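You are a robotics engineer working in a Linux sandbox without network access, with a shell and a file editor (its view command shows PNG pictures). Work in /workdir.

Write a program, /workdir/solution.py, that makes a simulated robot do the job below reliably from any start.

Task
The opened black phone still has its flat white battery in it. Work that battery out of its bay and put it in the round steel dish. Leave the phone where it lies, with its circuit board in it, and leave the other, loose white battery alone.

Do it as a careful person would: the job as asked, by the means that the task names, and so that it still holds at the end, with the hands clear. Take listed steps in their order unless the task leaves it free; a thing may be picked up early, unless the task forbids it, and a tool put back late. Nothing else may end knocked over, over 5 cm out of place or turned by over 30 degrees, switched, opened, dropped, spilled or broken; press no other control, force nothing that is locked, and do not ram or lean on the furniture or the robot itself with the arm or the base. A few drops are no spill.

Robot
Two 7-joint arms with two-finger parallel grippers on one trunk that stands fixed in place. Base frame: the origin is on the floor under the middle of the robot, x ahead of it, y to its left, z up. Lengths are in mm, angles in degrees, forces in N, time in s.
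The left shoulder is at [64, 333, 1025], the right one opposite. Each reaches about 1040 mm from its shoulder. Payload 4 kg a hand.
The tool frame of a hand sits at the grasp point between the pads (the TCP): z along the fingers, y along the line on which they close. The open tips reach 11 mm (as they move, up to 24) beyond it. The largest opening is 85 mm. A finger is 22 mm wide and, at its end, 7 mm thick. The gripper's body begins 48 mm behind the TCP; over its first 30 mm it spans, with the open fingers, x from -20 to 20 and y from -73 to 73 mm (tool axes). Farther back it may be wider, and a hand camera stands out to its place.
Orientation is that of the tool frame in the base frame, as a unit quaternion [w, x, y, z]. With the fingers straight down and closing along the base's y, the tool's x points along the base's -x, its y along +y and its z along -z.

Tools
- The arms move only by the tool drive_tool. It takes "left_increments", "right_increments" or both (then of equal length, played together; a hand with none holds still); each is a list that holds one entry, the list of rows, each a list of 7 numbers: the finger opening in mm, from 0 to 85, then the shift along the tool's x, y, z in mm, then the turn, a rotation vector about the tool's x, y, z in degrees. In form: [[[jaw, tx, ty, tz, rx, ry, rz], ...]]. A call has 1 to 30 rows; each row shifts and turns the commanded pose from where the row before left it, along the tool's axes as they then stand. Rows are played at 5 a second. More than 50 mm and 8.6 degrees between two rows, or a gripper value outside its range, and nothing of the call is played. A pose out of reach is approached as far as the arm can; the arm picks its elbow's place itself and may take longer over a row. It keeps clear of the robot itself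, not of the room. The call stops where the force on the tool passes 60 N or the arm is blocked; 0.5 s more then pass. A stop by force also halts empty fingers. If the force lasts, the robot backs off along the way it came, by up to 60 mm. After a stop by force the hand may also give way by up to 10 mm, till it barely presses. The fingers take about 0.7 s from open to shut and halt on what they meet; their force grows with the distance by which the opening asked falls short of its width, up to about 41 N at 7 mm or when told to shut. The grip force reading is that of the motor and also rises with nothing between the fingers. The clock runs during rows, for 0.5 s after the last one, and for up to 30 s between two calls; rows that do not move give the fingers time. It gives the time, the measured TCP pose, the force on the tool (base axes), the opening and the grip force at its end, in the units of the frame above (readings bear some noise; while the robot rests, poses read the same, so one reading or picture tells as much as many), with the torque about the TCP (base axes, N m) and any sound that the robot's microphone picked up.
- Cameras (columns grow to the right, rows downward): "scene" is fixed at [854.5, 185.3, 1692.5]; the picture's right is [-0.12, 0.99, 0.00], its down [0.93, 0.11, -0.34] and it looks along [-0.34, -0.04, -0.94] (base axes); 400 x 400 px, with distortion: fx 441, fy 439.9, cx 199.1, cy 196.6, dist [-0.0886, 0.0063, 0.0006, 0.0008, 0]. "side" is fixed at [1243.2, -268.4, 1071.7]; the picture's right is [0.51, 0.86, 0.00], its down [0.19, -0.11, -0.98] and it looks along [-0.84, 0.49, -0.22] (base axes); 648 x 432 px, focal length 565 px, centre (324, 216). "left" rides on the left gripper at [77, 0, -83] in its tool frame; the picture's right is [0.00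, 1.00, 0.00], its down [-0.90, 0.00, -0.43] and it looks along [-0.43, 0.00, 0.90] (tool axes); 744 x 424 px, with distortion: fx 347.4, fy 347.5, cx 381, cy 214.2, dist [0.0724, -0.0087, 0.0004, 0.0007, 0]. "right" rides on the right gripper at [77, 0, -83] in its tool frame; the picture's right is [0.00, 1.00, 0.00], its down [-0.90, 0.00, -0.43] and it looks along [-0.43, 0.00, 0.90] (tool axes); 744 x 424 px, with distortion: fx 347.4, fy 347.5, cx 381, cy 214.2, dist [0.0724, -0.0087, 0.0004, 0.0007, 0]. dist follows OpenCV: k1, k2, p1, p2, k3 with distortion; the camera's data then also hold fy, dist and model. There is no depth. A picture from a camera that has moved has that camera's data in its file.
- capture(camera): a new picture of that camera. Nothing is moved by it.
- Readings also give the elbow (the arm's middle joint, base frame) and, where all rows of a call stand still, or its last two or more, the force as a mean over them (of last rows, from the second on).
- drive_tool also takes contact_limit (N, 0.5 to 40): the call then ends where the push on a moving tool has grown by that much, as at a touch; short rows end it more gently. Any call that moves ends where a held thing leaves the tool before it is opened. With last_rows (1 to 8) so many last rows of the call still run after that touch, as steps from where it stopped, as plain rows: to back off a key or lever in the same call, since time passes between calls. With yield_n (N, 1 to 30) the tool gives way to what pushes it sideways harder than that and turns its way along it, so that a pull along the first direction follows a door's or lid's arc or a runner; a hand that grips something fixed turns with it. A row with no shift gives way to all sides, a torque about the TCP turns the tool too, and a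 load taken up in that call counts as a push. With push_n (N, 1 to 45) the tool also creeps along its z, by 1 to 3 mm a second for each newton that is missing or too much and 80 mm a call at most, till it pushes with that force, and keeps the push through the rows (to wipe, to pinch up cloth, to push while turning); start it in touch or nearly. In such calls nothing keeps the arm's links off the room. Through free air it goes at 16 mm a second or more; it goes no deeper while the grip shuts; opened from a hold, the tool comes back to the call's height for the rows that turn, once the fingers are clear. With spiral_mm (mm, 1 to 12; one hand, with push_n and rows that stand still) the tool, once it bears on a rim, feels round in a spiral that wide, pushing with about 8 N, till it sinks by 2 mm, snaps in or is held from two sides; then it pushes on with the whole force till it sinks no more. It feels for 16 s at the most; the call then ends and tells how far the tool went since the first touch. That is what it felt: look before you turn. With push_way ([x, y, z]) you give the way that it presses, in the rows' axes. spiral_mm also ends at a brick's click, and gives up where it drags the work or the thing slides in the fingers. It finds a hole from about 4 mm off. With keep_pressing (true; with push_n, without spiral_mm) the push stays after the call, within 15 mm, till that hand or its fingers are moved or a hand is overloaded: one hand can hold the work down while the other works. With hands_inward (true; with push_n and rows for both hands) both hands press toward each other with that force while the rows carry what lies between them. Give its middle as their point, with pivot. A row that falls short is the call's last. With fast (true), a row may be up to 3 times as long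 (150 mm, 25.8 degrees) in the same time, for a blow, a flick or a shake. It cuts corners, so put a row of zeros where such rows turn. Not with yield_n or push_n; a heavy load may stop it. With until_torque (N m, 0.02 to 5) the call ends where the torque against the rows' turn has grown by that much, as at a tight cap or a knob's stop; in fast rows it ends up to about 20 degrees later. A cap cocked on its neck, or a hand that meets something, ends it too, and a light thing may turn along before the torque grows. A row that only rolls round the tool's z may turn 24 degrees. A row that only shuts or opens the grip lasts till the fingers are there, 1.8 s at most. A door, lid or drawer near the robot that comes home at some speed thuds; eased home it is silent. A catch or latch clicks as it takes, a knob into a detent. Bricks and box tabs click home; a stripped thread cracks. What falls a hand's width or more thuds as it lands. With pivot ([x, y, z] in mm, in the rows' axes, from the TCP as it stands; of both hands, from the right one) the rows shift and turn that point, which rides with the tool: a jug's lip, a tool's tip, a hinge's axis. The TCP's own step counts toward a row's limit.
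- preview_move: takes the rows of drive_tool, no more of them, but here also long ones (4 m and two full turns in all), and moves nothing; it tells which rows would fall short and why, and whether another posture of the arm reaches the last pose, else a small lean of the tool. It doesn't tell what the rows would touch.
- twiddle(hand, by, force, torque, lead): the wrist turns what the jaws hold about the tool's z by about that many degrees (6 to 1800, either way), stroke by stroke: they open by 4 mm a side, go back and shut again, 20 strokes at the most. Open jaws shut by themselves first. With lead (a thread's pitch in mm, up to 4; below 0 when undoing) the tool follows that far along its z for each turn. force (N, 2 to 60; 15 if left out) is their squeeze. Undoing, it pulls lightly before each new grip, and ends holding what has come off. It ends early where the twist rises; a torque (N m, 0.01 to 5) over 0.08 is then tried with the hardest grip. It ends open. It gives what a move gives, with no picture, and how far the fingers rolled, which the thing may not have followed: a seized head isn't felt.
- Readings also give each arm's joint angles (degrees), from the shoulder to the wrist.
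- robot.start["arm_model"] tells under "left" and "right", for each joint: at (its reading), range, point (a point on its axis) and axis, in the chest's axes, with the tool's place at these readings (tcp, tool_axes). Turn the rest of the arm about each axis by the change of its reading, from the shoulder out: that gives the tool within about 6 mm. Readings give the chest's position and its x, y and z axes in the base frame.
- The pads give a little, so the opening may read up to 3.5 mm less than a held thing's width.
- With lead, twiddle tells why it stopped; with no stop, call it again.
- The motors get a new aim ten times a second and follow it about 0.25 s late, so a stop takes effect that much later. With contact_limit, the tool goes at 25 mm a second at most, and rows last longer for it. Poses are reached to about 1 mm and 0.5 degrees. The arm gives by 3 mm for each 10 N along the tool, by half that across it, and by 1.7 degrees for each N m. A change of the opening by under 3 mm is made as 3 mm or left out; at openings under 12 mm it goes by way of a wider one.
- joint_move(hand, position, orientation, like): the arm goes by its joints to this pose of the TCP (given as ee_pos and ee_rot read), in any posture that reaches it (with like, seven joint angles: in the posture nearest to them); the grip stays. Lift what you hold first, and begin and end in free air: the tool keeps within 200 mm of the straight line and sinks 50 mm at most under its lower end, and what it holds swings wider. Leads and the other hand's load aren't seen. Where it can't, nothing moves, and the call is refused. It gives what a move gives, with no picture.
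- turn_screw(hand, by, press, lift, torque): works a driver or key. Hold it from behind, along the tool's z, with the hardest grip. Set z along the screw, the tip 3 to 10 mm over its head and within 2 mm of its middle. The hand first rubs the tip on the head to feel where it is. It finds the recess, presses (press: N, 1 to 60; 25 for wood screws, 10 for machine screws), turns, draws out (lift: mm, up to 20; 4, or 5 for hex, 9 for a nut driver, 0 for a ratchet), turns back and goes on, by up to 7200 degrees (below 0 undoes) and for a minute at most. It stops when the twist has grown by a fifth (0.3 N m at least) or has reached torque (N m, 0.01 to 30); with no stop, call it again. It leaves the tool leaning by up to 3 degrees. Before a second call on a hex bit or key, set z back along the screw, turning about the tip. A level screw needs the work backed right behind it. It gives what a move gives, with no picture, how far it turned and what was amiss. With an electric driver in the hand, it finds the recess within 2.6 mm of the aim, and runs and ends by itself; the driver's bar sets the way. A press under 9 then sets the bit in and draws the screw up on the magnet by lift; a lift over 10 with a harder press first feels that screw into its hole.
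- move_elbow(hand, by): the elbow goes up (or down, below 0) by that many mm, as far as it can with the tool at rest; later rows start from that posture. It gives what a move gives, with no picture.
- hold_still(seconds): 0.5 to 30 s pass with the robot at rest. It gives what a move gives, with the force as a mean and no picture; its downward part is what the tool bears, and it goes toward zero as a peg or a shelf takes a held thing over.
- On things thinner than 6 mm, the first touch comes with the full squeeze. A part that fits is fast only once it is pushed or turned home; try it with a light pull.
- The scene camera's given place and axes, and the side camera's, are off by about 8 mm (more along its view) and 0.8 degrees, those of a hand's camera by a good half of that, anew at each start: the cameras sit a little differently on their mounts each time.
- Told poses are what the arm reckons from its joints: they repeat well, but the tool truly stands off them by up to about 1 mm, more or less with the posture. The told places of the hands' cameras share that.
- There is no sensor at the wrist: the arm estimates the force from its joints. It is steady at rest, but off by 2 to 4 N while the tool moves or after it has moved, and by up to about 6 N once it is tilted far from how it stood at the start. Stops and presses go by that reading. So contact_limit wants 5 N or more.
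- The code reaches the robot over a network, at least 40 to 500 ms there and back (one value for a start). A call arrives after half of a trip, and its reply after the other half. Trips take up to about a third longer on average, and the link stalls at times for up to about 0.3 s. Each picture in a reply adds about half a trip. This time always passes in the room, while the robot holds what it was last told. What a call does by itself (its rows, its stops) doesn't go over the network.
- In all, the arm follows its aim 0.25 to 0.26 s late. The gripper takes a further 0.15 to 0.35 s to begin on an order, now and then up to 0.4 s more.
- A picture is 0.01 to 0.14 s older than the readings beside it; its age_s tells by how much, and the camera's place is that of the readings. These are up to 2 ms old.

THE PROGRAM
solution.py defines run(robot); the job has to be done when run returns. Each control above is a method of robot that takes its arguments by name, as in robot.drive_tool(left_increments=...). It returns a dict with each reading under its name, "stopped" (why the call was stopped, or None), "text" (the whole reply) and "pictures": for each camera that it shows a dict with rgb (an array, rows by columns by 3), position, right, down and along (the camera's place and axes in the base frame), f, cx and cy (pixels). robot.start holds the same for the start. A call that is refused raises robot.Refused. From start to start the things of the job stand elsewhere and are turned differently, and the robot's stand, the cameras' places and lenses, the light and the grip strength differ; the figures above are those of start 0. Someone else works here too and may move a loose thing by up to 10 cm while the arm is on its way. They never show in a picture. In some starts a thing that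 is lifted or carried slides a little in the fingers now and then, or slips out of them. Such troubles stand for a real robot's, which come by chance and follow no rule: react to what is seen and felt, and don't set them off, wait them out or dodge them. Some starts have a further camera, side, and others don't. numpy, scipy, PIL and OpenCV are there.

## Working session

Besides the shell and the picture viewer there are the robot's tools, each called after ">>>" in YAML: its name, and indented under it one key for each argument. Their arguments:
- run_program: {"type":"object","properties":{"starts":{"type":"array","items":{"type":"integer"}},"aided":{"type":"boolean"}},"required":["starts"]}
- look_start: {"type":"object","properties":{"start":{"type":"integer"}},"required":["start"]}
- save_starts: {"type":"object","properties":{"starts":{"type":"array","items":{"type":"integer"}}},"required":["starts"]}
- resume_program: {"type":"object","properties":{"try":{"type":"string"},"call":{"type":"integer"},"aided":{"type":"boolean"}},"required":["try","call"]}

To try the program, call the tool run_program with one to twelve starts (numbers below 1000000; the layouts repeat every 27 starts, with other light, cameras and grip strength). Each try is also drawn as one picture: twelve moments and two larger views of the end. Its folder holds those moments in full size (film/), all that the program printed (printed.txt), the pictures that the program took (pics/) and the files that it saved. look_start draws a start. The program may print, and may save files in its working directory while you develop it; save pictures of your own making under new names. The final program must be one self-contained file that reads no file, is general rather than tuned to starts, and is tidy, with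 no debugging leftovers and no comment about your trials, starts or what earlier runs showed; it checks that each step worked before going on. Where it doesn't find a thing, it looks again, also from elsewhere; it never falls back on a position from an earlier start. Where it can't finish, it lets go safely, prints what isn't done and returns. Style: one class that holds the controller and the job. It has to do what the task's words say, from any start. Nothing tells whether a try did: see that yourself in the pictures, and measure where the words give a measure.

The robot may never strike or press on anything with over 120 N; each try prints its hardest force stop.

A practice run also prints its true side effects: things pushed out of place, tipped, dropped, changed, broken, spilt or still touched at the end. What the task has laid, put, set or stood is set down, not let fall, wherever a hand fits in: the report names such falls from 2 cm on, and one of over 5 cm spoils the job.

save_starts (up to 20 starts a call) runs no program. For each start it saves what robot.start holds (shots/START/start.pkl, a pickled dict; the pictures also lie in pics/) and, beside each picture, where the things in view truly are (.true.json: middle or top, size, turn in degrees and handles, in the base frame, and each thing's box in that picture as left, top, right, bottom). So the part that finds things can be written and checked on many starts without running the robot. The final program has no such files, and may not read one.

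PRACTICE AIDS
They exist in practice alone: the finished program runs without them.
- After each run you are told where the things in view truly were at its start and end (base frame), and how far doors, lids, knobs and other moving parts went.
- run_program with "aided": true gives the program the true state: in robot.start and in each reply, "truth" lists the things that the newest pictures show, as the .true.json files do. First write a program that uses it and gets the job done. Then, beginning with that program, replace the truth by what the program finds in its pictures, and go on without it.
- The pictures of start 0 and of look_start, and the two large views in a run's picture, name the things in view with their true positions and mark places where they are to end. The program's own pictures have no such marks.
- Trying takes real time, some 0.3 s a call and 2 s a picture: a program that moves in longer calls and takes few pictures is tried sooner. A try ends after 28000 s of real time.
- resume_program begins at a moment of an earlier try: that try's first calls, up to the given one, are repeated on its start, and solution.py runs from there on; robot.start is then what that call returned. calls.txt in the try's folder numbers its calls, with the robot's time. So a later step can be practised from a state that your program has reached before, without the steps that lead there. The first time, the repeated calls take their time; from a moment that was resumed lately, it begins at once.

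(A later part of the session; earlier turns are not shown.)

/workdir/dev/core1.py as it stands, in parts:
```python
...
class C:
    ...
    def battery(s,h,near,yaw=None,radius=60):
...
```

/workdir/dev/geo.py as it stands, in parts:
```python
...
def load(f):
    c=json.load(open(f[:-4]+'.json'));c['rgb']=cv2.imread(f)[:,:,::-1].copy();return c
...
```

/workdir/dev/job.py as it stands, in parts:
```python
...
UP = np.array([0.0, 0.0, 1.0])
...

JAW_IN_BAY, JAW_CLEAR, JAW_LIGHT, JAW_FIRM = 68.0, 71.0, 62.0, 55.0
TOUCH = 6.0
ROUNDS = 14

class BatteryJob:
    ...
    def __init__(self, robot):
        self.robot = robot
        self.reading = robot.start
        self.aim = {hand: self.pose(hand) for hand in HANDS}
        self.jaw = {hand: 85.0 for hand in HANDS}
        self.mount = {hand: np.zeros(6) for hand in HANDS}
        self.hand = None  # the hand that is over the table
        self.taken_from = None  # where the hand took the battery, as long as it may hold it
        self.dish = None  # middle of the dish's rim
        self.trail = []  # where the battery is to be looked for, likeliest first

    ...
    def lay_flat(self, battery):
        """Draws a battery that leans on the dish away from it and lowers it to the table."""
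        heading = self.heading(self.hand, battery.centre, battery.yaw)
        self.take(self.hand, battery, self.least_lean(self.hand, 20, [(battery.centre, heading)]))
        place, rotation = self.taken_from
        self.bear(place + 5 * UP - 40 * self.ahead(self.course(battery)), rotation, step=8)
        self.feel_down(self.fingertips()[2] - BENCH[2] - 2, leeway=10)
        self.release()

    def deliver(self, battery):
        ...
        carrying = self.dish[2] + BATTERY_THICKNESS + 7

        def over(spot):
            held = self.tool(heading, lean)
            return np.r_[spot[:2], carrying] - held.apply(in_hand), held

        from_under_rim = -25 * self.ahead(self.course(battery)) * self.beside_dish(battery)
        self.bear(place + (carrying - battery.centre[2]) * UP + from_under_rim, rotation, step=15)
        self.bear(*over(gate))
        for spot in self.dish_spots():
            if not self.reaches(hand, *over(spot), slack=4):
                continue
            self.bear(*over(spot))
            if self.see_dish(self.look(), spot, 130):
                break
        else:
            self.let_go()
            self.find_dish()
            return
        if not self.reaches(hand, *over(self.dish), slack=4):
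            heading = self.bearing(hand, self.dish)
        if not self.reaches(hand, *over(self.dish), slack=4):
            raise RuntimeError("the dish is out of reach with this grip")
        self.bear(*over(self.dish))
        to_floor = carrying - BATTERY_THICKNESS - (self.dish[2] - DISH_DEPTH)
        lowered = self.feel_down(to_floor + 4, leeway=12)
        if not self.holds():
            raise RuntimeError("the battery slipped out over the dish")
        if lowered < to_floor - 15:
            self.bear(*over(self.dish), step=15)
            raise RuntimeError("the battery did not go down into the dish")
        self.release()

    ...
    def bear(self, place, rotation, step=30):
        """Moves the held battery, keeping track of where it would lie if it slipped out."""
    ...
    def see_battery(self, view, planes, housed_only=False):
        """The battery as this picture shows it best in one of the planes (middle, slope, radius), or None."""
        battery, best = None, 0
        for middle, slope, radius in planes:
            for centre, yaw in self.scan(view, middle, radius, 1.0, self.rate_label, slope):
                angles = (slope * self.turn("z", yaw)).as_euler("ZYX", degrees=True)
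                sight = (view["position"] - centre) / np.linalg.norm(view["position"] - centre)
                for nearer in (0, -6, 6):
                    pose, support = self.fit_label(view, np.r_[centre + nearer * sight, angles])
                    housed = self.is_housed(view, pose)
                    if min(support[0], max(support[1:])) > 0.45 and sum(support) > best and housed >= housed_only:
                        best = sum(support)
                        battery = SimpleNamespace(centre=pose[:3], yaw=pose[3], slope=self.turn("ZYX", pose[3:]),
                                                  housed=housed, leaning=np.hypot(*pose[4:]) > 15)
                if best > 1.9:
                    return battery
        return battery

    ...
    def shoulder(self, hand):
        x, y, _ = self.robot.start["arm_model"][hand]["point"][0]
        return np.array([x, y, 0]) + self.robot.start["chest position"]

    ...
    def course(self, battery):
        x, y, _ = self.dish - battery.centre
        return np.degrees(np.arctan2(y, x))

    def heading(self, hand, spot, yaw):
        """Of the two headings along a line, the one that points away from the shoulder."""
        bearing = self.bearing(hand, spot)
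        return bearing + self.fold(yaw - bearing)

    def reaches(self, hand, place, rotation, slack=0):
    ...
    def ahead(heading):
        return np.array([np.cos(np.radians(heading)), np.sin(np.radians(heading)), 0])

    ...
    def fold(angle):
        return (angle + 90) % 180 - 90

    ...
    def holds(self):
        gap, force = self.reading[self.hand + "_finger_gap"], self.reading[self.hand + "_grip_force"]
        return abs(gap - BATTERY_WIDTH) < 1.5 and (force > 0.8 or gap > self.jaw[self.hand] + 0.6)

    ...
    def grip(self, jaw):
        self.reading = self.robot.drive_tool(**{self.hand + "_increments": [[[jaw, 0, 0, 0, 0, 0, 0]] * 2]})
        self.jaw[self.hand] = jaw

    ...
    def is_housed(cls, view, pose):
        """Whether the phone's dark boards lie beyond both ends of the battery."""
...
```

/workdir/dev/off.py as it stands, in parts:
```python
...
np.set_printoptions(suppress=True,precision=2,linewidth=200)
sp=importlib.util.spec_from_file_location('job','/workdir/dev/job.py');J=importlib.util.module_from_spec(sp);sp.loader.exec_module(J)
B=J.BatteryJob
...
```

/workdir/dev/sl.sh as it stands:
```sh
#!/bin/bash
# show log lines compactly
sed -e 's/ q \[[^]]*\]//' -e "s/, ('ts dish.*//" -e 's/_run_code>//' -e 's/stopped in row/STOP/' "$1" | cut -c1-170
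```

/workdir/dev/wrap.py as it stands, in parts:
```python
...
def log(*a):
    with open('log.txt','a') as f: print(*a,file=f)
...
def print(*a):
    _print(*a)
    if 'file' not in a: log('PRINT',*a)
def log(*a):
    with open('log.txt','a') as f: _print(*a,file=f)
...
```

```bash
cd /workdir && dev/sl.sh runs/026_start19/log.txt | awk '/INJECT 120/{f=1} f' | sed -n 1,95p | cut -c1-150
```

```text
INJECT 120
39 deliver>bear>bear l t 85.4 [684.0, 27.8, 830.0] F [-1.6, -0.9, 1.5] gap 55.2 0.0  
PRINT Trying again: the battery slipped out.
40 let_go>release>grip l t 87.2 [684.0, 27.8, 830.0] F [-1.6, -0.9, 1.4] gap 71.1 0.0  
41 let_go>release l t 88.4 [683.2, 25.9, 835.3] F [-0.5, -0.5, 0.6] gap 71.1 0.1  
42 find_battery_again>look_at l t 91.8 [654.0, 41.4, 880.9] F [0.6, -0.7, -0.5] gap 85.1 0.2  
43 find_battery_again>look_at>look cap left [('battery', [687.0, 32.0, 767.0], -110.0, 3)
      fit_rim [724.6 138.1 802.6] 0.8899999856948853
      see_battery (array([686.5,  30. , 769. ]), array([69.7,  1. ,  0.3]), True)
44 _run_module_as_main>lies_in_dish l t 95.3 [656.7, 44.2, 880.8] F [-0.1, -1.5, 2.0] gap 85.1 0.0  
45 lies_in_dish>look cap left [('battery', [687.0, 32.0, 767.0], -110.0, 3)
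      see_battery (array([686.5,  30.2, 768.6]), array([69.7,  1.6,  0.5]), True)
      choose_grip (18, 0)
46 unseat>turn_in_place>take l t 99.9 [688.5, 35.2, 841.6] F [-0.3, -0.4, 2.7] gap 68.0 0.0  
47 unseat>turn_in_place>take l t 101.4 [688.5, 35.2, 812.2] F [-0.8, 0.1, 1.6] gap 68.0 0.1  
48 turn_in_place>take>look cap left [('battery', [687.0, 32.0, 767.0], -110.0, 3)
      see_battery (array([686. ,  30.8, 769.3]), array([69.8,  3.6, -0.2]), False)
49 unseat>turn_in_place>take l t 104.4 [685.0, 28.5, 792.5] F [0.3, -1.4, 1.6] gap 68.0 0.1  
50 turn_in_place>take>feel_down l t 106.3 [685.0, 28.6, 781.5] F [0.9, -0.9, 2.4] gap 68.0 0.5  
51 unseat>turn_in_place>take l t 107.5 [685.4, 28.5, 782.5] F [1.1, -1.4, 1.3] gap 68.0 0.1  
52 turn_in_place>take>grip l t 109.0 [685.5, 28.5, 782.8] F [1.4, -1.3, 1.5] gap 62.7 2.5  
53 turn_in_place>bear>bear l t 110.6 [685.0, 28.7, 790.7] F [0.2, -2.2, 0.2] gap 62.7 2.5  
54 turn_in_place>bear>bear l t 114.0 [688.0, 29.5, 790.1] F [1.9, 0.1, 1.8] gap 62.7 3.0  
55 turn_in_place>bear>bear l t 115.4 [687.9, 29.1, 786.0] F [1.9, -3.2, 2.8] gap 62.7 2.5  
56 turn_in_place>release>grip l t 117.0 [687.4, 29.5, 785.1] F [3.2, -1.0, 2.2] gap 70.3 0.2  
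57 unseat>turn_in_place>release l t 118.8 [672.3, 36.4, 834.6] F [0.8, -1.9, -0.2] gap 70.8 0.1  
58 find_battery_again>look_at l t 120.3 [656.0, 44.3, 881.5] F [1.0, -1.1, 2.4] gap 84.8 0.1  
59 find_battery_again>look_at>look cap left [('battery', [684.0, 31.0, 765.0], -26.0, 2)
      fit_rim [724.4 148.8 802.6] 0.8100000023841858
      see_battery (array([686.3,  29.9, 768. ]), array([154.1,   0.7,  -0.5]), False)
60 _run_module_as_main>lies_in_dish l t 123.4 [656.1, 44.2, 879.8] F [1.0, -1.3, 3.0] gap 84.8 0.1  
61 lies_in_dish>look cap left [('battery', [684.0, 31.0, 765.0], -26.0, 2)
      see_battery (array([686.3,  29.8, 767.3]), array([154.2,   1. ,  -1. ]), False)
      plan_crossing (np.float64(64.2736015214957), array([659.4,  13.8, 802.6]), 20)
      choose_grip (44, 36)
62 deliver>take l t 126.5 [632.9, 55.4, 834.5] F [1.7, -1.6, 3.9] gap 70.8 0.1  
63 deliver>take l t 127.9 [633.0, 55.5, 805.1] F [1.3, -1.3, 1.1] gap 70.8 0.1  
64 deliver>take>look cap left [('battery', [684.0, 31.0, 765.0], -26.0, 2)
      see_battery (array([686.5,  29.6, 767.8]), array([154.3,  -0.9,  -2.1]), False)
65 deliver>take l t 130.8 [648.8, 47.3, 791.0] F [0.6, -1.1, 3.5] gap 70.8 0.2  
66 deliver>take>feel_down l t 132.7 [649.1, 47.4, 781.2] F [2.5, -0.5, 6.0] gap 70.8 0.8  
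67 deliver>take l t 133.9 [649.0, 47.3, 782.1] F [1.7, -1.1, 2.1] gap 70.8 0.1  
68 deliver>take>grip l t 136.3 [648.7, 47.1, 782.9] F [3.8, -4.1, 4.4] gap 63.3 34.0  
69 deliver>bear>bear l t 137.9 [640.7, 24.5, 828.3] F [2.0, -2.1, 3.6] gap 54.9 0.0 STOP 5 (left hand): the held thing left the tool; the comman 
PRINT Trying again: the battery slipped out.
70 let_go>release>grip l t 139.5 [640.5, 24.1, 828.1] F [2.1, -1.4, 2.9] gap 70.8 0.1  
71 let_go>release l t 140.8 [635.0, 26.2, 834.3] F [3.0, -1.5, 3.0] gap 70.8 0.0  
72 find_battery_again>look_at l t 142.6 [619.0, 35.7, 880.9] F [-1.4, 0.6, 2.2] gap 84.8 0.1  
73 find_battery_again>look_at>look cap left [('battery', [681.0, 25.0, 766.0], -22.0, 2)
      fit_rim [723.8 148.7 801.7] 0.7200000286102295
      see_battery (array([683.7,  23.9, 768.1]), array([158. ,   0.1,  -1.1]), False)
74 _run_module_as_main>lies_in_dish l t 145.9 [654.7, 39.0, 880.5] F [-0.9, -0.4, 3.5] gap 84.8 0.2  
75 lies_in_dish>look cap left [('battery', [681.0, 25.0, 766.0], -22.0, 2)
      see_battery (array([683.9,  24.4, 768.6]), array([157.7,   3.6,  -1.1]), False)
      plan_crossing (np.float64(64.25624734209971), array([658.6,  13.6, 801.7]), 20)
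      choose_grip (40, 24)
76 deliver>take l t 149.1 [642.3, 40.0, 836.9] F [0.5, -1.1, 3.6] gap 70.8 0.1  
77 deliver>take l t 150.6 [642.4, 40.0, 806.3] F [0.7, -1.5, 4.0] gap 70.8 0.1  
78 deliver>take>look cap left [('battery', [681.0, 25.0, 766.0], -22.0, 2)
      see_battery (array([683.6,  24.1, 767.9]), array([157.9,   0.5,  -0.8]), False)
79 deliver>take l t 153.3 [657.3, 34.9, 791.5] F [1.4, -1.3, 2.8] gap 70.8 0.0  
80 deliver>take>feel_down l t 155.2 [657.8, 34.8, 781.2] F [1.1, -0.8, 6.0] gap 71.1 0.5  
81 deliver>take l t 156.5 [657.6, 34.7, 783.1] F [3.3, -1.1, 4.5] gap 70.8 0.1  
82 deliver>take>grip l t 159.0 [657.8, 34.7, 783.5] F [3.3, -1.0, 4.3] gap 62.7 33.6  
83 deliver>bear>bear l t 160.7 [650.7, 11.2, 829.0] F [1.5, -1.3, 3.8] gap 55.2 0.0 STOP 5 (left hand): the held thing left the tool; the comman 
PRINT Trying again: the battery slipped out.
84 let_go>release>grip l t 162.3 [650.7, 11.1, 829.0] F [2.0, -1.3, 3.3] gap 71.1 0.1  
85 let_go>release l t 163.6 [646.0, 13.0, 833.9] F [4.8, -2.3, 1.4] gap 71.1 0.0  
86 find_battery_again>look_at l t 165.2 [627.9, 24.4, 881.2] F [1.8, 0.8, -0.2] gap 85.1 0.1  
87 find_battery_again>look_at>look cap left [('battery', [678.0, 18.0, 767.0], -21.0, 3)
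      fit_rim [724.  149.3 802. ] 0.6399999856948853
      see_battery (array([680.1,  17.4, 769.3]), array([159.1,   2.5,  -0.2]), False)
88 _run_module_as_main>lies_in_dish l t 169.2 [650.6, 32.1, 882.1] F [-1.2, -0.4, 2.5] gap 85.1 0.0  
89 lies_in_dish>look cap left [('battery', [678.0, 18.0, 767.0], -21.0, 3)
      see_battery (array([680.1,  17.5, 769.8]), array([158.6,   3.7,  -0.3]), False)
      plan_crossing (np.float64(71.61486200092163), array([676.6,   7. , 802. ]), 20)
      choose_grip (20, 0)
90 deliver>take l t 172.4 [673.5, 19.8, 840.9] F [2.3, 0.4, 2.4] gap 71.1 0.1  
91 deliver>take l t 173.8 [674.0, 19.6, 811.4] F [0.8, -2.1, 3.2] gap 71.1 0.0  
92 deliver>take>look cap left [('battery', [678.0, 18.0, 767.0], -21.0, 3)
      see_battery (array([679.8,  17.3, 769.8]), array([159.1,   3.7,   0.6]), False)
93 deliver>take l t 177.1 [681.6, 16.7, 792.3] F [0.5, -1.1, 1.7] gap 71.1 0.1  
94 deliver>take>feel_down l t 179.1 [681.7, 16.5, 785.1] F [1.3, -1.0, 3.4] gap 71.1 0.3 STOP 5 (left hand): the force on the tool changed by as much 
95 deliver>take l t 180.3 [681.6, 16.3, 787.2] F [0.4, -0.7, 2.3] gap 71.1 0.0  
96 deliver>take>grip l t 182.6 [681.7, 16.3, 787.5] F [0.9, -0.9, 0.7] gap 62.7 34.6  
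97 deliver>bear>bear l t 184.5 [674.3, -7.7, 832.2] F [0.4, -0.9, -0.1] gap 52.1 0.1 STOP 5 (left hand): the held thing left the tool; the comman 
PRINT Trying again: the battery slipped out.
98 let_go>release>grip l t 186.0 [674.3, -7.7, 832.4] F [0.4, -0.9, -0.1] gap 71.1 0.0  
99 let_go>release l t 187.2 [673.7, -7.5, 835.4] F [0.7, -2.6, 0.7] gap 71.1 0.1  
100 find_battery_again>look_at l t 188.7 [644.5, 8.8, 881.4] F [1.2, 0.9, 1.1] gap 85.1 0.0  
101 find_battery_again>look_at>look cap left [('battery', [676.0, 3.0, 767.0], -19.0, 4)
      fit_rim [723.  148.7 803. ] 0.4000000059604645
      fit_rim [647.3 148.9 802.2] 0.029999999329447746
      see_battery (array([677.6,   2.4, 768.9]), array([160.5,   1.3,   2.2]), False)
      plan_crossing (np.float64(64.51398454247283), array([659.4,  13.9, 802. ]), 20)
```

```bash
cd /workdir && python - <<'E'
p='dev/job.py';s=open(p).read()
def rep(a,b):
    global s
    assert s.count(a)==1,(a,s.count(a));s=s.replace(a,b)
rep('''        """Draws a battery that leans on the dish away from it and lowers it to the table."""
''','''        """Draws a battery that leans on the dish's rim towards its lower end, and lowers it there."""
''')
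rep('''        self.bear(place + 5 * UP - 40 * self.ahead(self.course(battery)), rotation, step=8)
''','''        downhill = battery.slope.apply(UP) * [1, 1, 0]
        self.bear(place + 5 * UP + 38 * downhill / np.linalg.norm(downhill), rotation, step=8)
''')
rep('''        """Of the two headings along a line, the one that points away from the shoulder."""
        bearing = self.bearing(hand, spot)
        return bearing + self.fold(yaw - bearing)
''','''        """Of the two headings along a line, the one that points away from the shoulder and keeps the elbow in."""
        bearing, outward = self.bearing(hand, spot), np.sign(self.shoulder(hand)[1])
        bearing += outward * np.interp(outward * bearing, [-12, 0], [0, 40])
        return bearing + self.fold(yaw - bearing)
''')
rep('''        self.dish = None  # middle''','''        self.carried = False  # whether the battery has been lifted clear of the phone
        self.dish = None  # middle''')
rep('''        self.bear(*over(gate))
''','''        self.carried = True
        self.bear(*over(gate))
''')
rep('''                    housed = self.is_housed(view, pose)
''','''                    housed = not self.carried and self.is_housed(view, pose)
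''')
rep('''        if not self.holds():
            raise RuntimeError("the fingers did not get hold of the battery")
''','''        if not self.holds():
            if not lightly:
                self.grip(JAW_SHOVE)  # one that lies askew on something is pushed off it by its raised side
            raise RuntimeError("the fingers did not get hold of the battery")
''')
rep('JAW_IN_BAY, JAW_CLEAR, JAW_LIGHT, JAW_FIRM = 68.0, 71.0, 62.0, 55.0','JAW_IN_BAY, JAW_CLEAR, JAW_LIGHT, JAW_FIRM, JAW_SHOVE = 68.0, 71.0, 62.0, 55.0, 35.0')
rep('ROUNDS = 14','ROUNDS = 20')
open(p,'w').write(s)
E
cat dev/job.py dev/wrap.py > solution.py
cat > dev/sum.sh <<'E'
#!/bin/bash
for d in "$@"; do f=$d/log.txt; echo $(basename $d) "elbowL" $(grep " l t " $f | grep -o "'elbow', [-0-9]*" | cut -d' ' -f2 | sort -n | tail -1) "R" $(grep -c " r t " $f) "leans" $(grep choose_grip $f | sed 's/.*choose_grip //' | tr -d ' ' | tr '\n' ' ') "hard" $(grep -o "so far: [0-9]* N" $f | tail -1) $(grep -c "out of reach" $f); done
E
chmod +x dev/sum.sh
```

```text
(no output)
```

>>> run_program:
  starts: [1,2,3,4,5,7,8,9,10,11]
  aided: true

```text
start 1: the program ran to its end; ended at 377 s after 210 calls; force stops 1, the hardest at 65 N; side effects: none; picture: runs/027_start1/film.png
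truly, at the start (base frame, mm): phone battery middle [723.0, 59.0, 767.0], turned -92.0 degrees; steel parts dish middle [710.0, 423.0, 781.0], turned 104.0 degrees; swollen battery middle [675.0, -649.0, 764.0], turned -82.0 degrees
truly, at the end (base frame, mm): phone battery middle [723.0, 59.0, 767.0], turned -92.0 degrees; steel parts dish middle [710.0, 423.0, 781.0], turned 104.0 degrees; camera gasket middle [732.0, 218.0, 763.0], turned -58.0 degrees; main board middle [725.0, 127.0, 766.0], turned -92.0 degrees
truly, parts that move: sprung arm of the tweezers turns from 4 (shut) to 0 (open) degrees: 4.2 at the start, 4.2 to 4.2 on the way, 4.2 at the end; screwdriver swivel cap turns from 0 (shut) to 360 (open) degrees: -0 at the start, -0 to -0 on the way, -0 at the end
Trying again: the fingers did not get down beside the battery.
Trying again: the fingers did not get down beside the battery.
Trying again: the fingers did not get down beside the battery.
Trying again: the fingers did not get down beside the battery.
Trying again: the fingers did not get down beside the battery.
Trying again: the fingers did not get down beside the battery.
Trying again: the fingers did not get down beside the battery.
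Trying again: the fingers did not get down beside the battery.
Trying again: the fingers did not get down beside the battery.
Trying again: the fingers did not get down beside the battery.
Trying again: the fingers did not get down beside the battery.
Trying again: the fingers did not get down beside the battery.
Trying again: the fingers did not get down beside the battery.
Trying again: the fingers did not get down beside the battery.
Trying again: the fingers did not get down beside the battery.
Trying again: the fingers did not get down beside the battery.
Trying again: the fingers did not get down beside the battery.
Trying again: the fingers did not get down beside the battery.
Trying again: the fingers did not get down beside the battery.
Trying again: the fingers did not get down beside the battery.
Not done: the battery is not known to be in the dish (too many tries).

start 2: the program ran to its end; ended at 77 s after 43 calls; force stops 0; side effects: none; picture: runs/027_start2/film.png
truly, at the start (base frame, mm): phone battery middle [673.0, 146.0, 767.0], turned -92.0 degrees; steel parts dish middle [749.0, 417.0, 781.0], turned 2.0 degrees; sprung arm of the tweezers middle [656.0, 15.0, 767.0], turned to 4.2 degrees (shut 4.0, open 0.0); steel tweezers middle [658.0, 17.0, 763.0], turned 52.0 degrees
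truly, at the end (base frame, mm): phone battery middle [749.0, 414.0, 776.0], turned 75.0 degrees; steel parts dish middle [749.0, 417.0, 781.0], turned 2.0 degrees; board screw middle [672.0, 217.0, 764.0], turned -92.0 degrees; main board middle [675.0, 214.0, 766.0], turned -92.0 degrees; opened phone middle [674.0, 159.0, 765.0], turned -92.0 degrees; swollen battery middle [625.0, -599.0, 764.0], turned -82.0 degrees; speaker cover middle [753.0, 262.0, 763.0], turned -104.0 degrees; repair mat middle [725.0, 137.0, 762.0], turned -90.0 degrees
truly, parts that move: sprung arm of the tweezers turns from 4 (shut) to 0 (open) degrees: 4.2 at the start, 4.2 to 4.2 on the way, 4.2 at the end
The battery lies in the dish.

start 3: the program ran to its end; ended at 122 s after 68 calls; force stops 0; side effects: none; picture: runs/027_start3/film.png
truly, at the start (base frame, mm): phone battery middle [673.0, -47.0, 767.0], turned -92.0 degrees; steel parts dish middle [777.0, 224.0, 781.0], turned -104.0 degrees; camera gasket middle [682.0, 112.0, 763.0], turned -58.0 degrees; sprung arm of the tweezers middle [656.0, -178.0, 767.0], turned to 4.2 degrees (shut 4.0, open 0.0); steel tweezers middle [658.0, -176.0, 763.0], turned 52.0 degrees; main board middle [675.0, 21.0, 766.0], turned -92.0 degrees; opened phone middle [673.0, -34.0, 765.0], turned -92.0 degrees; speaker cover middle [753.0, 69.0, 763.0], turned -104.0 degrees
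truly, at the end (base frame, mm): phone battery middle [776.0, 222.0, 776.0], turned 69.0 degrees; steel parts dish middle [777.0, 224.0, 781.0], turned -104.0 degrees; steel tweezers middle [658.0, -176.0, 763.0], turned 52.0 degrees; sprung arm of the tweezers middle [656.0, -179.0, 767.0], turned to 4.2 degrees (shut 4.0, open 0.0); camera gasket middle [682.0, 112.0, 763.0], turned -58.0 degrees; swollen battery middle [625.0, -649.0, 764.0], turned -82.0 degrees; back cover middle [761.0, -277.0, 761.0], turned -180.0 degrees; inner frame middle [765.0, -274.0, 766.0], turned 179.0 degrees
truly, parts that move: sprung arm of the tweezers turns from 4 (shut) to 0 (open) degrees: 4.2 at the start, 4.2 to 4.2 on the way, 4.2 at the end
Trying again: the battery slipped out.
Trying again: the battery slipped out.
The battery lies in the dish.

start 4: the program ran to its end; ended at 88 s after 47 calls; force stops 0; side effects: none; picture: runs/027_start4/film.png
truly, at the start (base frame, mm): phone battery middle [723.0, -154.0, 767.0], turned -92.0 degrees; steel parts dish middle [776.0, 115.0, 781.0], turned 118.0 degrees; sprung arm of the tweezers middle [706.0, -285.0, 767.0], turned to 4.2 degrees (shut 4.0, open 0.0); steel tweezers middle [707.0, -283.0, 763.0], turned 52.0 degrees; opened phone middle [723.0, -141.0, 765.0], turned -92.0 degrees; main board middle [725.0, -86.0, 766.0], turned -92.0 degrees; pry tool middle [776.0, -278.0, 763.0], turned -126.0 degrees; repair mat middle [775.0, -163.0, 762.0], turned -90.0 degrees
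truly, at the end (base frame, mm): phone battery middle [778.0, 117.0, 776.0], turned -127.0 degrees; steel parts dish middle [776.0, 115.0, 781.0], turned 118.0 degrees; steel tweezers middle [708.0, -283.0, 763.0], turned 52.0 degrees; sprung arm of the tweezers middle [706.0, -285.0, 767.0], turned to 4.2 degrees (shut 4.0, open 0.0)
truly, parts that move: sprung arm of the tweezers turns from 4 (shut) to 0 (open) degrees: 4.2 at the start, 4.2 to 4.2 on the way, 4.2 at the end; screwdriver swivel cap turns from 0 (shut) to 360 (open) degrees: -0 at the start, -0 to -0 on the way, -0 at the end
The battery lies in the dish.

start 5: the program ran to its end; ended at 90 s after 47 calls; force stops 0; side effects: none; picture: runs/027_start5/film.png
truly, at the start (base frame, mm): phone battery middle [673.0, -110.0, 767.0], turned -92.0 degrees; steel parts dish middle [642.0, 233.0, 781.0], turned 36.0 degrees; sprung arm of the tweezers middle [656.0, -241.0, 767.0], turned to 4.2 degrees (shut 4.0, open 0.0); steel tweezers middle [658.0, -239.0, 763.0], turned 52.0 degrees; opened phone middle [673.0, -97.0, 765.0], turned -92.0 degrees; pry tool middle [726.0, -234.0, 763.0], turned -126.0 degrees; main board middle [675.0, -41.0, 766.0], turned -92.0 degrees; repair mat middle [725.0, -119.0, 762.0], turned -90.0 degrees; screwdriver swivel cap middle [784.0, -269.0, 770.0], turned to -0.0 degrees (shut 0.0, open 360.0); cleaning brush middle [788.0, -177.0, 772.0], turned -118.0 degrees; back cover middle [761.0, -340.0, 761.0], turned -180.0 degrees; inner frame middle [765.0, -337.0, 766.0], turned 179.0 degrees; precision screwdriver middle [814.0, -216.0, 770.0], turned -120.0 degrees; camera gasket middle [682.0, 49.0, 763.0], turned -58.0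 degrees; speaker cover middle [753.0, 6.0, 763.0], turned -104.0 degrees
truly, at the end (base frame, mm): phone battery middle [641.0, 235.0, 776.0], turned -85.0 degrees; steel parts dish middle [642.0, 233.0, 781.0], turned 36.0 degrees; steel tweezers middle [658.0, -239.0, 763.0], turned 52.0 degrees; sprung arm of the tweezers middle [656.0, -241.0, 767.0], turned to 4.2 degrees (shut 4.0, open 0.0); pry tool middle [726.0, -234.0, 763.0], turned -126.0 degrees; back cover middle [761.0, -340.0, 761.0], turned -179.0 degrees; inner frame middle [765.0, -337.0, 766.0], turned 179.0 degrees; swollen battery middle [625.0, -649.0, 764.0], turned -82.0 degrees
truly, parts that move: sprung arm of the tweezers turns from 4 (shut) to 0 (open) degrees: 4.2 at the start, 4.2 to 4.2 on the way, 4.2 at the end; screwdriver swivel cap turns from 0 (shut) to 360 (open) degrees: -0 at the start, -0 to -0 on the way, -0 at the end
The battery lies in the dish.

start 7: the program ran to its end; ended at 73 s after 43 calls; force stops 0; side effects: none; picture: runs/027_start7/film.png
truly, at the start (base frame, mm): phone battery middle [723.0, 19.0, 767.0], turned -92.0 degrees; steel parts dish middle [766.0, 362.0, 781.0], turned 88.0 degrees; sprung arm of the tweezers middle [706.0, -112.0, 767.0], turned to 4.2 degrees (shut 4.0, open 0.0); steel tweezers middle [708.0, -110.0, 763.0], turned 52.0 degrees; opened phone middle [723.0, 32.0, 765.0], turned -92.0 degrees; pry tool middle [776.0, -105.0, 763.0], turned -126.0 degrees; main board middle [725.0, 87.0, 766.0], turned -92.0 degrees; repair mat middle [775.0, 10.0, 762.0], turned -90.0 degrees; screwdriver swivel cap middle [834.0, -140.0, 770.0], turned to -0.0 degrees (shut 0.0, open 360.0); back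 cover middle [811.0, -210.0, 761.0], turned -180.0 degrees; cleaning brush middle [838.0, -48.0, 772.0], turned -118.0 degrees; inner frame middle [815.0, -207.0, 766.0], turned 179.0 degrees; precision screwdriver middle [864.0, -88.0, 770.0], turned -120.0 degrees; camera gasket middle [732.0, 178.0, 763.0], turned -58.0 degrees; speaker cover middle [803.0, 135.0, 763.0], turned -104.0 degrees; fingerprint sensor middle [839.0, 104.0, 763.0], turned -94.0 degrees
truly, at the end (base frame, mm): phone battery middle [766.0, 360.0, 776.0], turned 83.0 degrees; steel parts dish middle [766.0, 362.0, 781.0], turned 88.0 degrees; camera gasket middle [732.0, 178.0, 763.0], turned -58.0 degrees
truly, parts that move: sprung arm of the tweezers turns from 4 (shut) to 0 (open) degrees: 4.2 at the start, 4.2 to 4.2 on the way, 4.2 at the end; screwdriver swivel cap turns from 0 (shut) to 360 (open) degrees: -0 at the start, -0 to -0 on the way, -0 at the end
The battery lies in the dish.

start 8: the program ran to its end; ended at 133 s after 60 calls; force stops 0; side effects: none; picture: runs/027_start8/film.png
truly, at the start (base frame, mm): phone battery middle [723.0, -167.0, 767.0], turned -92.0 degrees; steel parts dish middle [737.0, 144.0, 781.0], turned 168.0 degrees; sprung arm of the tweezers middle [706.0, -298.0, 767.0], turned to 4.2 degrees (shut 4.0, open 0.0); opened phone middle [723.0, -154.0, 765.0], turned -92.0 degrees; steel tweezers middle [708.0, -296.0, 763.0], turned 52.0 degrees; main board middle [725.0, -98.0, 766.0], turned -92.0 degrees
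truly, at the end (base frame, mm): phone battery middle [739.0, 146.0, 776.0], turned -120.0 degrees; steel parts dish middle [737.0, 144.0, 781.0], turned 168.0 degrees; steel tweezers middle [708.0, -296.0, 763.0], turned 52.0 degrees; sprung arm of the tweezers middle [706.0, -298.0, 767.0], turned to 4.2 degrees (shut 4.0, open 0.0); pry tool middle [776.0, -291.0, 763.0], turned -126.0 degrees
truly, parts that move: sprung arm of the tweezers turns from 4 (shut) to 0 (open) degrees: 4.2 at the start, 4.2 to 4.2 on the way, 4.2 at the end; screwdriver swivel cap turns from 0 (shut) to 360 (open) degrees: -0 at the start, -0 to -0 on the way, -0 at the end
Trying again: the battery slipped out.
The battery lies in the dish.

start 9: the program ran to its end; ended at 90 s after 44 calls; force stops 0; side effects: none; picture: runs/027_start9/film.png
truly, at the start (base frame, mm): phone battery middle [723.0, -132.0, 767.0], turned -92.0 degrees; steel parts dish middle [646.0, 257.0, 781.0], turned 91.0 degrees
truly, at the end (base frame, mm): phone battery middle [639.0, 278.0, 776.0], turned -68.0 degrees; steel parts dish middle [643.0, 275.0, 781.0], turned 88.0 degrees; steel tweezers middle [707.0, -261.0, 763.0], turned 52.0 degrees; sprung arm of the tweezers middle [706.0, -263.0, 767.0], turned to 4.2 degrees (shut 4.0, open 0.0); swollen battery middle [675.0, -599.0, 764.0], turned -82.0 degrees
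truly, parts that move: sprung arm of the tweezers turns from 4 (shut) to 0 (open) degrees: 4.2 at the start, 4.2 to 4.2 on the way, 4.2 at the end; screwdriver swivel cap turns from 0 (shut) to 360 (open) degrees: -0 at the start, -0 to -0 on the way, -0 at the end
Trying again: the battery slipped out.
The battery lies in the dish.

start 10: the program ran to its end; ended at 80 s after 43 calls; force stops 0; side effects: none; picture: runs/027_start10/film.png
truly, at the start (base frame, mm): phone battery middle [673.0, 102.0, 767.0], turned -92.0 degrees; steel parts dish middle [687.0, 401.0, 781.0], turned -130.0 degrees; swollen battery middle [625.0, -649.0, 764.0], turned -82.0 degrees; glued back cover middle [625.0, -800.0, 768.0], turned -86.0 degrees; customer phone middle [625.0, -800.0, 764.0], turned -86.0 degrees
truly, at the end (base frame, mm): phone battery middle [688.0, 398.0, 776.0], turned 87.0 degrees; steel parts dish middle [687.0, 401.0, 781.0], turned -130.0 degrees; camera gasket middle [682.0, 261.0, 763.0], turned -58.0 degrees; board screw middle [672.0, 173.0, 764.0], turned -92.0 degrees; main board middle [675.0, 170.0, 766.0], turned -92.0 degrees; opened phone middle [673.0, 115.0, 765.0], turned -92.0 degrees; speaker cover middle [753.0, 218.0, 763.0], turned -104.0 degrees; swollen battery middle [625.0, -649.0, 764.0], turned -82.0 degrees
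truly, parts that move: sprung arm of the tweezers turns from 4 (shut) to 0 (open) degrees: 4.2 at the start, 4.2 to 4.2 on the way, 4.2 at the end; screwdriver swivel cap turns from 0 (shut) to 360 (open) degrees: -0 at the start, -0 to -0 on the way, -0 at the end
The battery lies in the dish.

start 11: the program ran to its end; ended at 94 s after 47 calls; force stops 0; side effects: none; picture: runs/027_start11/film.png
truly, at the start (base frame, mm): phone battery middle [773.0, -123.0, 767.0], turned -92.0 degrees; steel parts dish middle [801.0, 221.0, 781.0], turned -57.0 degrees
truly, at the end (base frame, mm): phone battery middle [802.0, 224.0, 776.0], turned -120.0 degrees; steel parts dish middle [801.0, 221.0, 781.0], turned -57.0 degrees; steel tweezers middle [758.0, -252.0, 763.0], turned 52.0 degrees; sprung arm of the tweezers middle [756.0, -254.0, 767.0], turned to 4.2 degrees (shut 4.0, open 0.0)
truly, parts that move: sprung arm of the tweezers turns from 4 (shut) to 0 (open) degrees: 4.2 at the start, 4.2 to 4.2 on the way, 4.2 at the end; screwdriver swivel cap turns from 0 (shut) to 360 (open) degrees: -0 at the start, -0 to -0 on the way, -0 at the end
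The battery lies in the dish.
```

```bash
cd /workdir && dev/sum.sh runs/027*; dev/sl.sh runs/027_start1/log.txt | sed -n 1,42p | cut -c1-190; grep -n "STOP\|stopped in" runs/027_start1/log.txt | grep -v feel_down | cut -c1-400 | head
```

```text
027_start1 elbowL 365 R 1 leans (18,0) (18,0) (18,0) (18,0) (18,0) (18,0) (18,0) (18,0) (18,0) (18,0) (18,0) (18,0) (18,0) (18,0) (18,0) (18,0) (18,0) (18,0) (18,0) (18,0) hard 0
027_start10 elbowL 367 R 1 leans (18,0) (20,0) hard 0
027_start11 elbowL 336 R 16 leans (18,0) (25,0) hard 0
027_start2 elbowL 385 R 1 leans (18,0) (20,0) hard 0
027_start3 elbowL 334 R 1 leans (18,0) (20,0) (20,0) (20,0) hard 0
027_start4 elbowL 335 R 16 leans (18,0) (21,0) hard 0
027_start5 elbowL 338 R 16 leans (18,0) (20,0) hard 0
027_start7 elbowL 357 R 1 leans (18,0) (20,0) hard 0
027_start8 elbowL 336 R 27 leans (18,0) (18,0) (22,0) hard 0
027_start9 elbowL 343 R 16 leans (18,0) (20,0) hard 0
1 find_dish>search_spots cap scene [('battery', [723.0, 59.0, 767.0], -92.0, 0)
2 look_at>use>rest r t 2.5 [450.1, -379.4, 1059.5] F [-0.3, -1.4, -0.2] gap 85.1 0.2  
3 find_dish>look_at>use l t 7.1 [565.4, 442.7, 1006.6] F [0.9, 1.7, -3.8] gap 85.1 0.1 stopped (left hand): the force on the tool passed its limit at 65 N (t ['stops so f
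4 find_dish>look_at l t 10.5 [692.7, 421.2, 973.3] F [-1.3, -0.9, 0.9] gap 85.1 0.1  ['stops so far: 1, the hardest at 65 N']
5 find_dish>look_at>look cap left [('battery', [723.0, 59.0, 767.0], -92.0, 0)
      fit_rim [711.1 423.4 803.5] 0.9300000071525574
6 find_phone_battery>search_spots cap scene [('battery', [723.0, 59.0, 767.0], -92.0, 0)
7 find_phone_battery>look_at l t 15.9 [698.7, 71.3, 932.7] F [-0.3, -0.2, 0.4] gap 85.1 0.1  ['stops so far: 1, the hardest at 65 N']
8 find_phone_battery>look_at>look cap left [('battery', [723.0, 59.0, 767.0], -92.0, 0)
      see_battery (array([723.8,  56.3, 768.9]), array([88.5, -0.1,  0.1]), True)
      choose_grip (18, 0)
9 unseat>turn_in_place>take l t 21.7 [714.9, 47.7, 864.8] F [-1.8, -0.5, 1.3] gap 68.5 0.1  ['stops so far: 1, the hardest at 65 N']
10 unseat>turn_in_place>take l t 23.0 [713.9, 46.5, 834.9] F [-1.9, -1.1, 1.6] gap 68.5 0.1  ['stops so far: 1, the hardest at 65 N']
11 turn_in_place>take>look cap left [('battery', [723.0, 59.0, 767.0], -92.0, 0)
      see_battery (array([723.4,  56.8, 769.3]), array([88.4,  0.2,  0. ]), True)
12 unseat>turn_in_place>take l t 25.8 [712.8, 37.2, 815.9] F [-1.0, -0.5, 1.7] gap 68.5 0.1  ['stops so far: 1, the hardest at 65 N']
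13 turn_in_place>take>feel_down l t 27.6 [712.9, 37.5, 804.5] F [-1.8, -1.0, 2.5] gap 68.5 0.0  ['stops so far: 1, the hardest at 65 N']
14 turn_in_place>take>feel_down l t 28.8 [713.1, 37.4, 804.8] F [-1.8, -1.0, 2.6] gap 68.5 0.1  ['stops so far: 1, the hardest at 65 N']
PRINT Trying again: the fingers did not get down beside the battery.
15 let_go>release>grip l t 30.0 [713.0, 37.4, 804.8] F [-1.7, -1.0, 2.7] gap 71.0 0.0  ['stops so far: 1, the hardest at 65 N']
16 let_go>release l t 31.6 [704.2, 35.5, 858.6] F [-1.3, -1.2, 2.9] gap 71.0 0.1  ['stops so far: 1, the hardest at 65 N']
17 find_battery_again>look_at l t 34.3 [684.2, 59.1, 904.3] F [-1.8, -0.3, 1.8] gap 85.1 0.1  ['stops so far: 1, the hardest at 65 N']
18 find_battery_again>look_at>look cap left [('battery', [723.0, 59.0, 767.0], -92.0, 0)
      see_battery (array([723.7,  56.5, 769. ]), array([88.4,  0.3, -0.2]), True)
      choose_grip (18, 0)
19 unseat>turn_in_place>take l t 39.7 [714.7, 48.1, 864.8] F [-2.4, -1.7, 1.7] gap 68.5 0.0  ['stops so far: 1, the hardest at 65 N']
20 unseat>turn_in_place>take l t 41.0 [713.8, 46.9, 834.7] F [-2.2, -1.2, 2.3] gap 68.5 0.1  ['stops so far: 1, the hardest at 65 N']
21 turn_in_place>take>look cap left [('battery', [723.0, 59.0, 767.0], -92.0, 0)
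      see_battery (array([723.2,  57. , 769.5]), array([88.4,  0.5,  0. ]), True)
22 unseat>turn_in_place>take l t 43.9 [712.7, 38.1, 816.6] F [-1.1, -1.1, 3.1] gap 68.5 0.0  ['stops so far: 1, the hardest at 65 N']
23 turn_in_place>take>feel_down l t 45.7 [712.5, 36.9, 804.3] F [-1.6, -1.1, 1.1] gap 68.5 0.1  ['stops so far: 1, the hardest at 65 N']
24 turn_in_place>take>feel_down l t 46.9 [712.8, 36.8, 804.8] F [-1.6, -1.0, 1.2] gap 68.5 0.1  ['stops so far: 1, the hardest at 65 N']
PRINT Trying again: the fingers did not get down beside the battery.
25 let_go>release>grip l t 48.5 [712.7, 36.9, 804.8] F [-1.7, -1.1, 1.2] gap 71.0 0.3  ['stops so far: 1, the hardest at 65 N']
26 let_go>release l t 50.1 [703.9, 35.2, 859.1] F [-1.6, -1.6, 1.1] gap 71.0 0.0  ['stops so far: 1, the hardest at 65 N']
27 find_battery_again>look_at l t 52.9 [683.5, 58.8, 903.9] F [-1.1, -1.7, 1.6] gap 85.1 0.0  ['stops so far: 1, the hardest at 65 N']
28 find_battery_again>look_at>look cap left [('battery', [723.0, 59.0, 767.0], -92.0, 0)
      see_battery (array([723.3,  56.6, 768.9]), array([88.5,  0.5, -0.1]), True)
      choose_grip (18, 0)
29 unseat>turn_in_place>take l t 58.0 [713.8, 48.7, 865.0] F [-0.7, -0.5, 1.9] gap 68.5 0.0  ['stops so far: 1, the hardest at 65 N']
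30 unseat>turn_in_place>take l t 59.3 [713.7, 46.6, 834.8] F [-1.3, -0.8, 1.6] gap 68.5 0.1  ['stops so far: 1, the hardest at 65 N']
31 turn_in_place>take>look cap left [('battery', [723.0, 59.0, 767.0], -92.0, 0)
```

```bash
cd /workdir && dev/sl.sh runs/027_start9/log.txt | tail -28 | cut -c1-170
```

```text
25 take>use>rest r t 56.5 [448.6, -379.8, 1058.6] F [0.2, -0.6, -1.9] gap 84.8 0.0  
26 deliver>take>use l t 60.3 [695.3, -114.4, 941.2] F [-0.4, 0.0, 0.6] gap 85.2 0.1  
      choose_grip (20, 0)
27 deliver>take l t 61.9 [716.0, -130.1, 842.6] F [-0.9, 0.2, 0.4] gap 71.2 0.0  
28 deliver>take l t 63.2 [716.2, -129.9, 813.1] F [0.3, -0.3, 0.1] gap 71.2 0.1  
29 deliver>take>look cap left [('battery', [725.0, -133.0, 769.0], 158.0, 0)
      see_battery (array([ 721.9, -131.7,  770.4]), array([158.2,   0.4,  -0.5]), False)
30 deliver>take l t 65.3 [723.4, -132.1, 793.2] F [-0.4, -0.6, -0.5] gap 71.2 0.1  
31 deliver>take>feel_down l t 67.0 [723.2, -132.1, 782.2] F [-0.4, 0.5, 2.1] gap 71.2 0.0  
32 deliver>take l t 68.1 [723.3, -132.0, 784.5] F [-1.3, 0.7, 0.7] gap 71.2 0.0  
33 deliver>take>grip l t 69.7 [723.3, -131.8, 784.6] F [-1.1, -0.5, 0.6] gap 63.2 19.9  
34 deliver>bear l t 71.2 [722.9, -131.7, 828.0] F [-1.0, -0.8, -1.0] gap 63.2 19.5  
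35 deliver>bear l t 75.2 [673.0, 110.2, 828.3] F [-1.3, 0.0, -0.9] gap 62.8 18.3  
36 deliver>bear l t 77.0 [644.3, 257.3, 828.8] F [-0.4, 0.2, -0.3] gap 54.4 0.0 STOP 6 (left hand): the held thing left the tool; the comman 
PRINT Trying again: the battery slipped out.
37 let_go>release>grip l t 78.5 [644.3, 257.1, 828.5] F [-0.6, 0.3, -0.2] gap 71.6 0.1  
38 let_go>release l t 79.5 [644.9, 255.0, 834.8] F [-1.6, -0.2, -1.0] gap 71.6 0.1  
39 find_battery_again>look_at l t 83.2 [611.8, 260.7, 881.4] F [-0.8, 0.3, 0.6] gap 85.2 0.1  
40 find_battery_again>look_at>look cap left [('battery', [639.0, 278.0, 776.0], -68.0, 0)
      fit_rim [643.2 274.  801.5] 0.7799999713897705
      see_battery (array([639.4, 275.7, 778.1]), array([112. ,   0.7,   0.1]), False)
41 _run_module_as_main>lies_in_dish l t 85.7 [606.8, 279.3, 890.8] F [-0.2, -1.0, -0.5] gap 85.2 0.1  
42 lies_in_dish>look cap left [('battery', [639.0, 278.0, 776.0], -68.0, 0)
      see_battery (array([638.6, 276.2, 778. ]), array([112.1,   0.6,   0.3]), False)
      fit_rim [642.4 274.5 801.4] 0.8100000023841858
PRINT The battery lies in the dish.
43 let_go>release>grip l t 88.1 [606.8, 278.9, 890.6] F [-0.3, -1.1, -0.4] gap 71.2 0.0  
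44 _run_module_as_main>rest l t 90.2 [449.8, 299.3, 1060.0] F [-0.7, 0.1, -0.1] gap 71.2 0.1  
```

```bash
cd /workdir && sed -n 3p runs/027_start1/log.txt | cut -c1-600; sed -n 1,8p runs/027_start1/calls.txt | cut -c1-700; python - <<'E'
import pickle,numpy as np
for s in range(27):
    d=pickle.load(open(f'shots/{s}/start.pkl','rb'))
    print(s,np.round(d['left_ee_pos']),np.round(d['left_joint angles']).astype(int).tolist(),round(d['left_elbow'][1]),np.round(d['right_ee_pos']))
E
```

```text
3 find_dish>look_at>use l t 7.1 [565.4, 442.7, 1006.6] F [0.9, 1.7, -3.8] gap 85.1 0.1 q [30, 27, 47, 91, -1, 55, -89, 'elbow', 237] stopped (left hand): the force on the tool passed its limit at 65 N (t ['stops so far: 1, the hardest at 65 N']
1 0.2 s capture
2 2.5 s drive_tool
3 7.1 s joint_move
4 10.5 s drive_tool
5 10.8 s capture
6 11.7 s capture
7 15.9 s drive_tool
8 16.2 s capture
0 [ 422.  342. 1121.] [51, 10, 65, 87, -9, 89, -167] 276 [ 448. -107. 1080.]
1 [ 471.  414. 1084.] [36, 25, 74, 84, -24, 89, -143] 229 [ 492. -528. 1110.]
2 [ 411.  421. 1117.] [7, 6, 25, 87, -3, 87, -162] 330 [ 376.  -22. 1099.]
3 [ 478.  259. 1054.] [-9, 18, -25, 85, 8, 78, 163] 355 [ 443. -126. 1118.]
4 [ 421.  185. 1082.] [-2, 13, -30, 87, 6, 82, 152] 339 [ 492. -232. 1067.]
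5 [ 394.  236. 1117.] [2, 5, -16, 88, 1, 87, 163] 335 [ 505. -200. 1048.]
6 [ 544.  351. 1040.] [27, 30, 51, 77, -23, 84, -158] 238 [ 449. -100. 1092.]
7 [ 432.  329. 1073.] [58, 18, 78, 94, -17, 83, -159] 223 [ 538.  -76. 1015.]
8 [ 424.  180. 1099.] [0, 13, -29, 84, 6, 85, 151] 336 [ 421. -185. 1070.]
9 [ 463.  284. 1083.] [-8, 14, -19, 84, 5, 83, 169] 349 [ 439. -135. 1119.]
10 [ 382.  387. 1123.] [68, 18, 104, 92, -18, 92, -144] 208 [ 498. -515. 1060.]
11 [ 482.  250. 1055.] [-19, 22, -44, 84, 16, 80, 155] 388 [ 326. -555. 1063.]
12 [ 425.  339. 1122.] [61, 18, 86, 87, -18, 92, -156] 218 [ 466. -579. 1056.]
13 [ 386.  250. 1123.] [-20, 5, -37, 88, 3, 88, 163] 347 [ 330. -550. 1097.]
14 [ 423.  181. 1080.] [-2, 13, -31, 87, 7, 82, 151] 339 [ 482. -252. 1061.]
15 [ 403.  221. 1119.] [3, 7, -17, 86, 2, 87, 160] 333 [ 436. -147. 1090.]
16 [ 404.  220. 1109.] [-2, 8, -23, 87, 3, 86, 159] 338 [ 414. -201. 1120.]
17 [ 429.  166. 1115.] [-3, 16, -36, 79, 9, 88, 147] 342 [ 527. -252. 1014.]
18 [ 480.  255. 1025.] [-22, 24, -47, 88, 18, 76, 153] 400 [ 517. -168. 1035.]
19 [ 512.  184. 1029.] [-3, 27, -33, 79, 15, 78, 150] 345 [ 424. -178. 1122.]
20 [ 331.  320. 1033.] [-102, -30, -67, 111, -28, 83, -138] 115 [ 454.  -72. 1077.]
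21 [ 484.  246. 1057.] [-18, 22, -44, 83, 16, 81, 154] 386 [ 513. -181. 1045.]
22 [ 399.  230. 1093.] [-12, 8, -33, 91, 4, 83, 159] 347 [ 442. -126. 1121.]
23 [ 436.  391. 1087.] [14, 10, 28, 89, -5, 82, -165] 318 [ 450.  -96. 1082.]
24 [ 440.  318. 1103.] [49, 13, 60, 87, -11, 86, -168] 262 [ 454.  -81. 1027.]
25 [ 443.  123. 1104.] [8, 19, -30, 75, 10, 88, 143] 318 [ 401. -227. 1119.]
26 [ 492.  390. 1052.] [27, 22, 52, 85, -17, 81, -155] 263 [ 457.  -50. 1015.]
```

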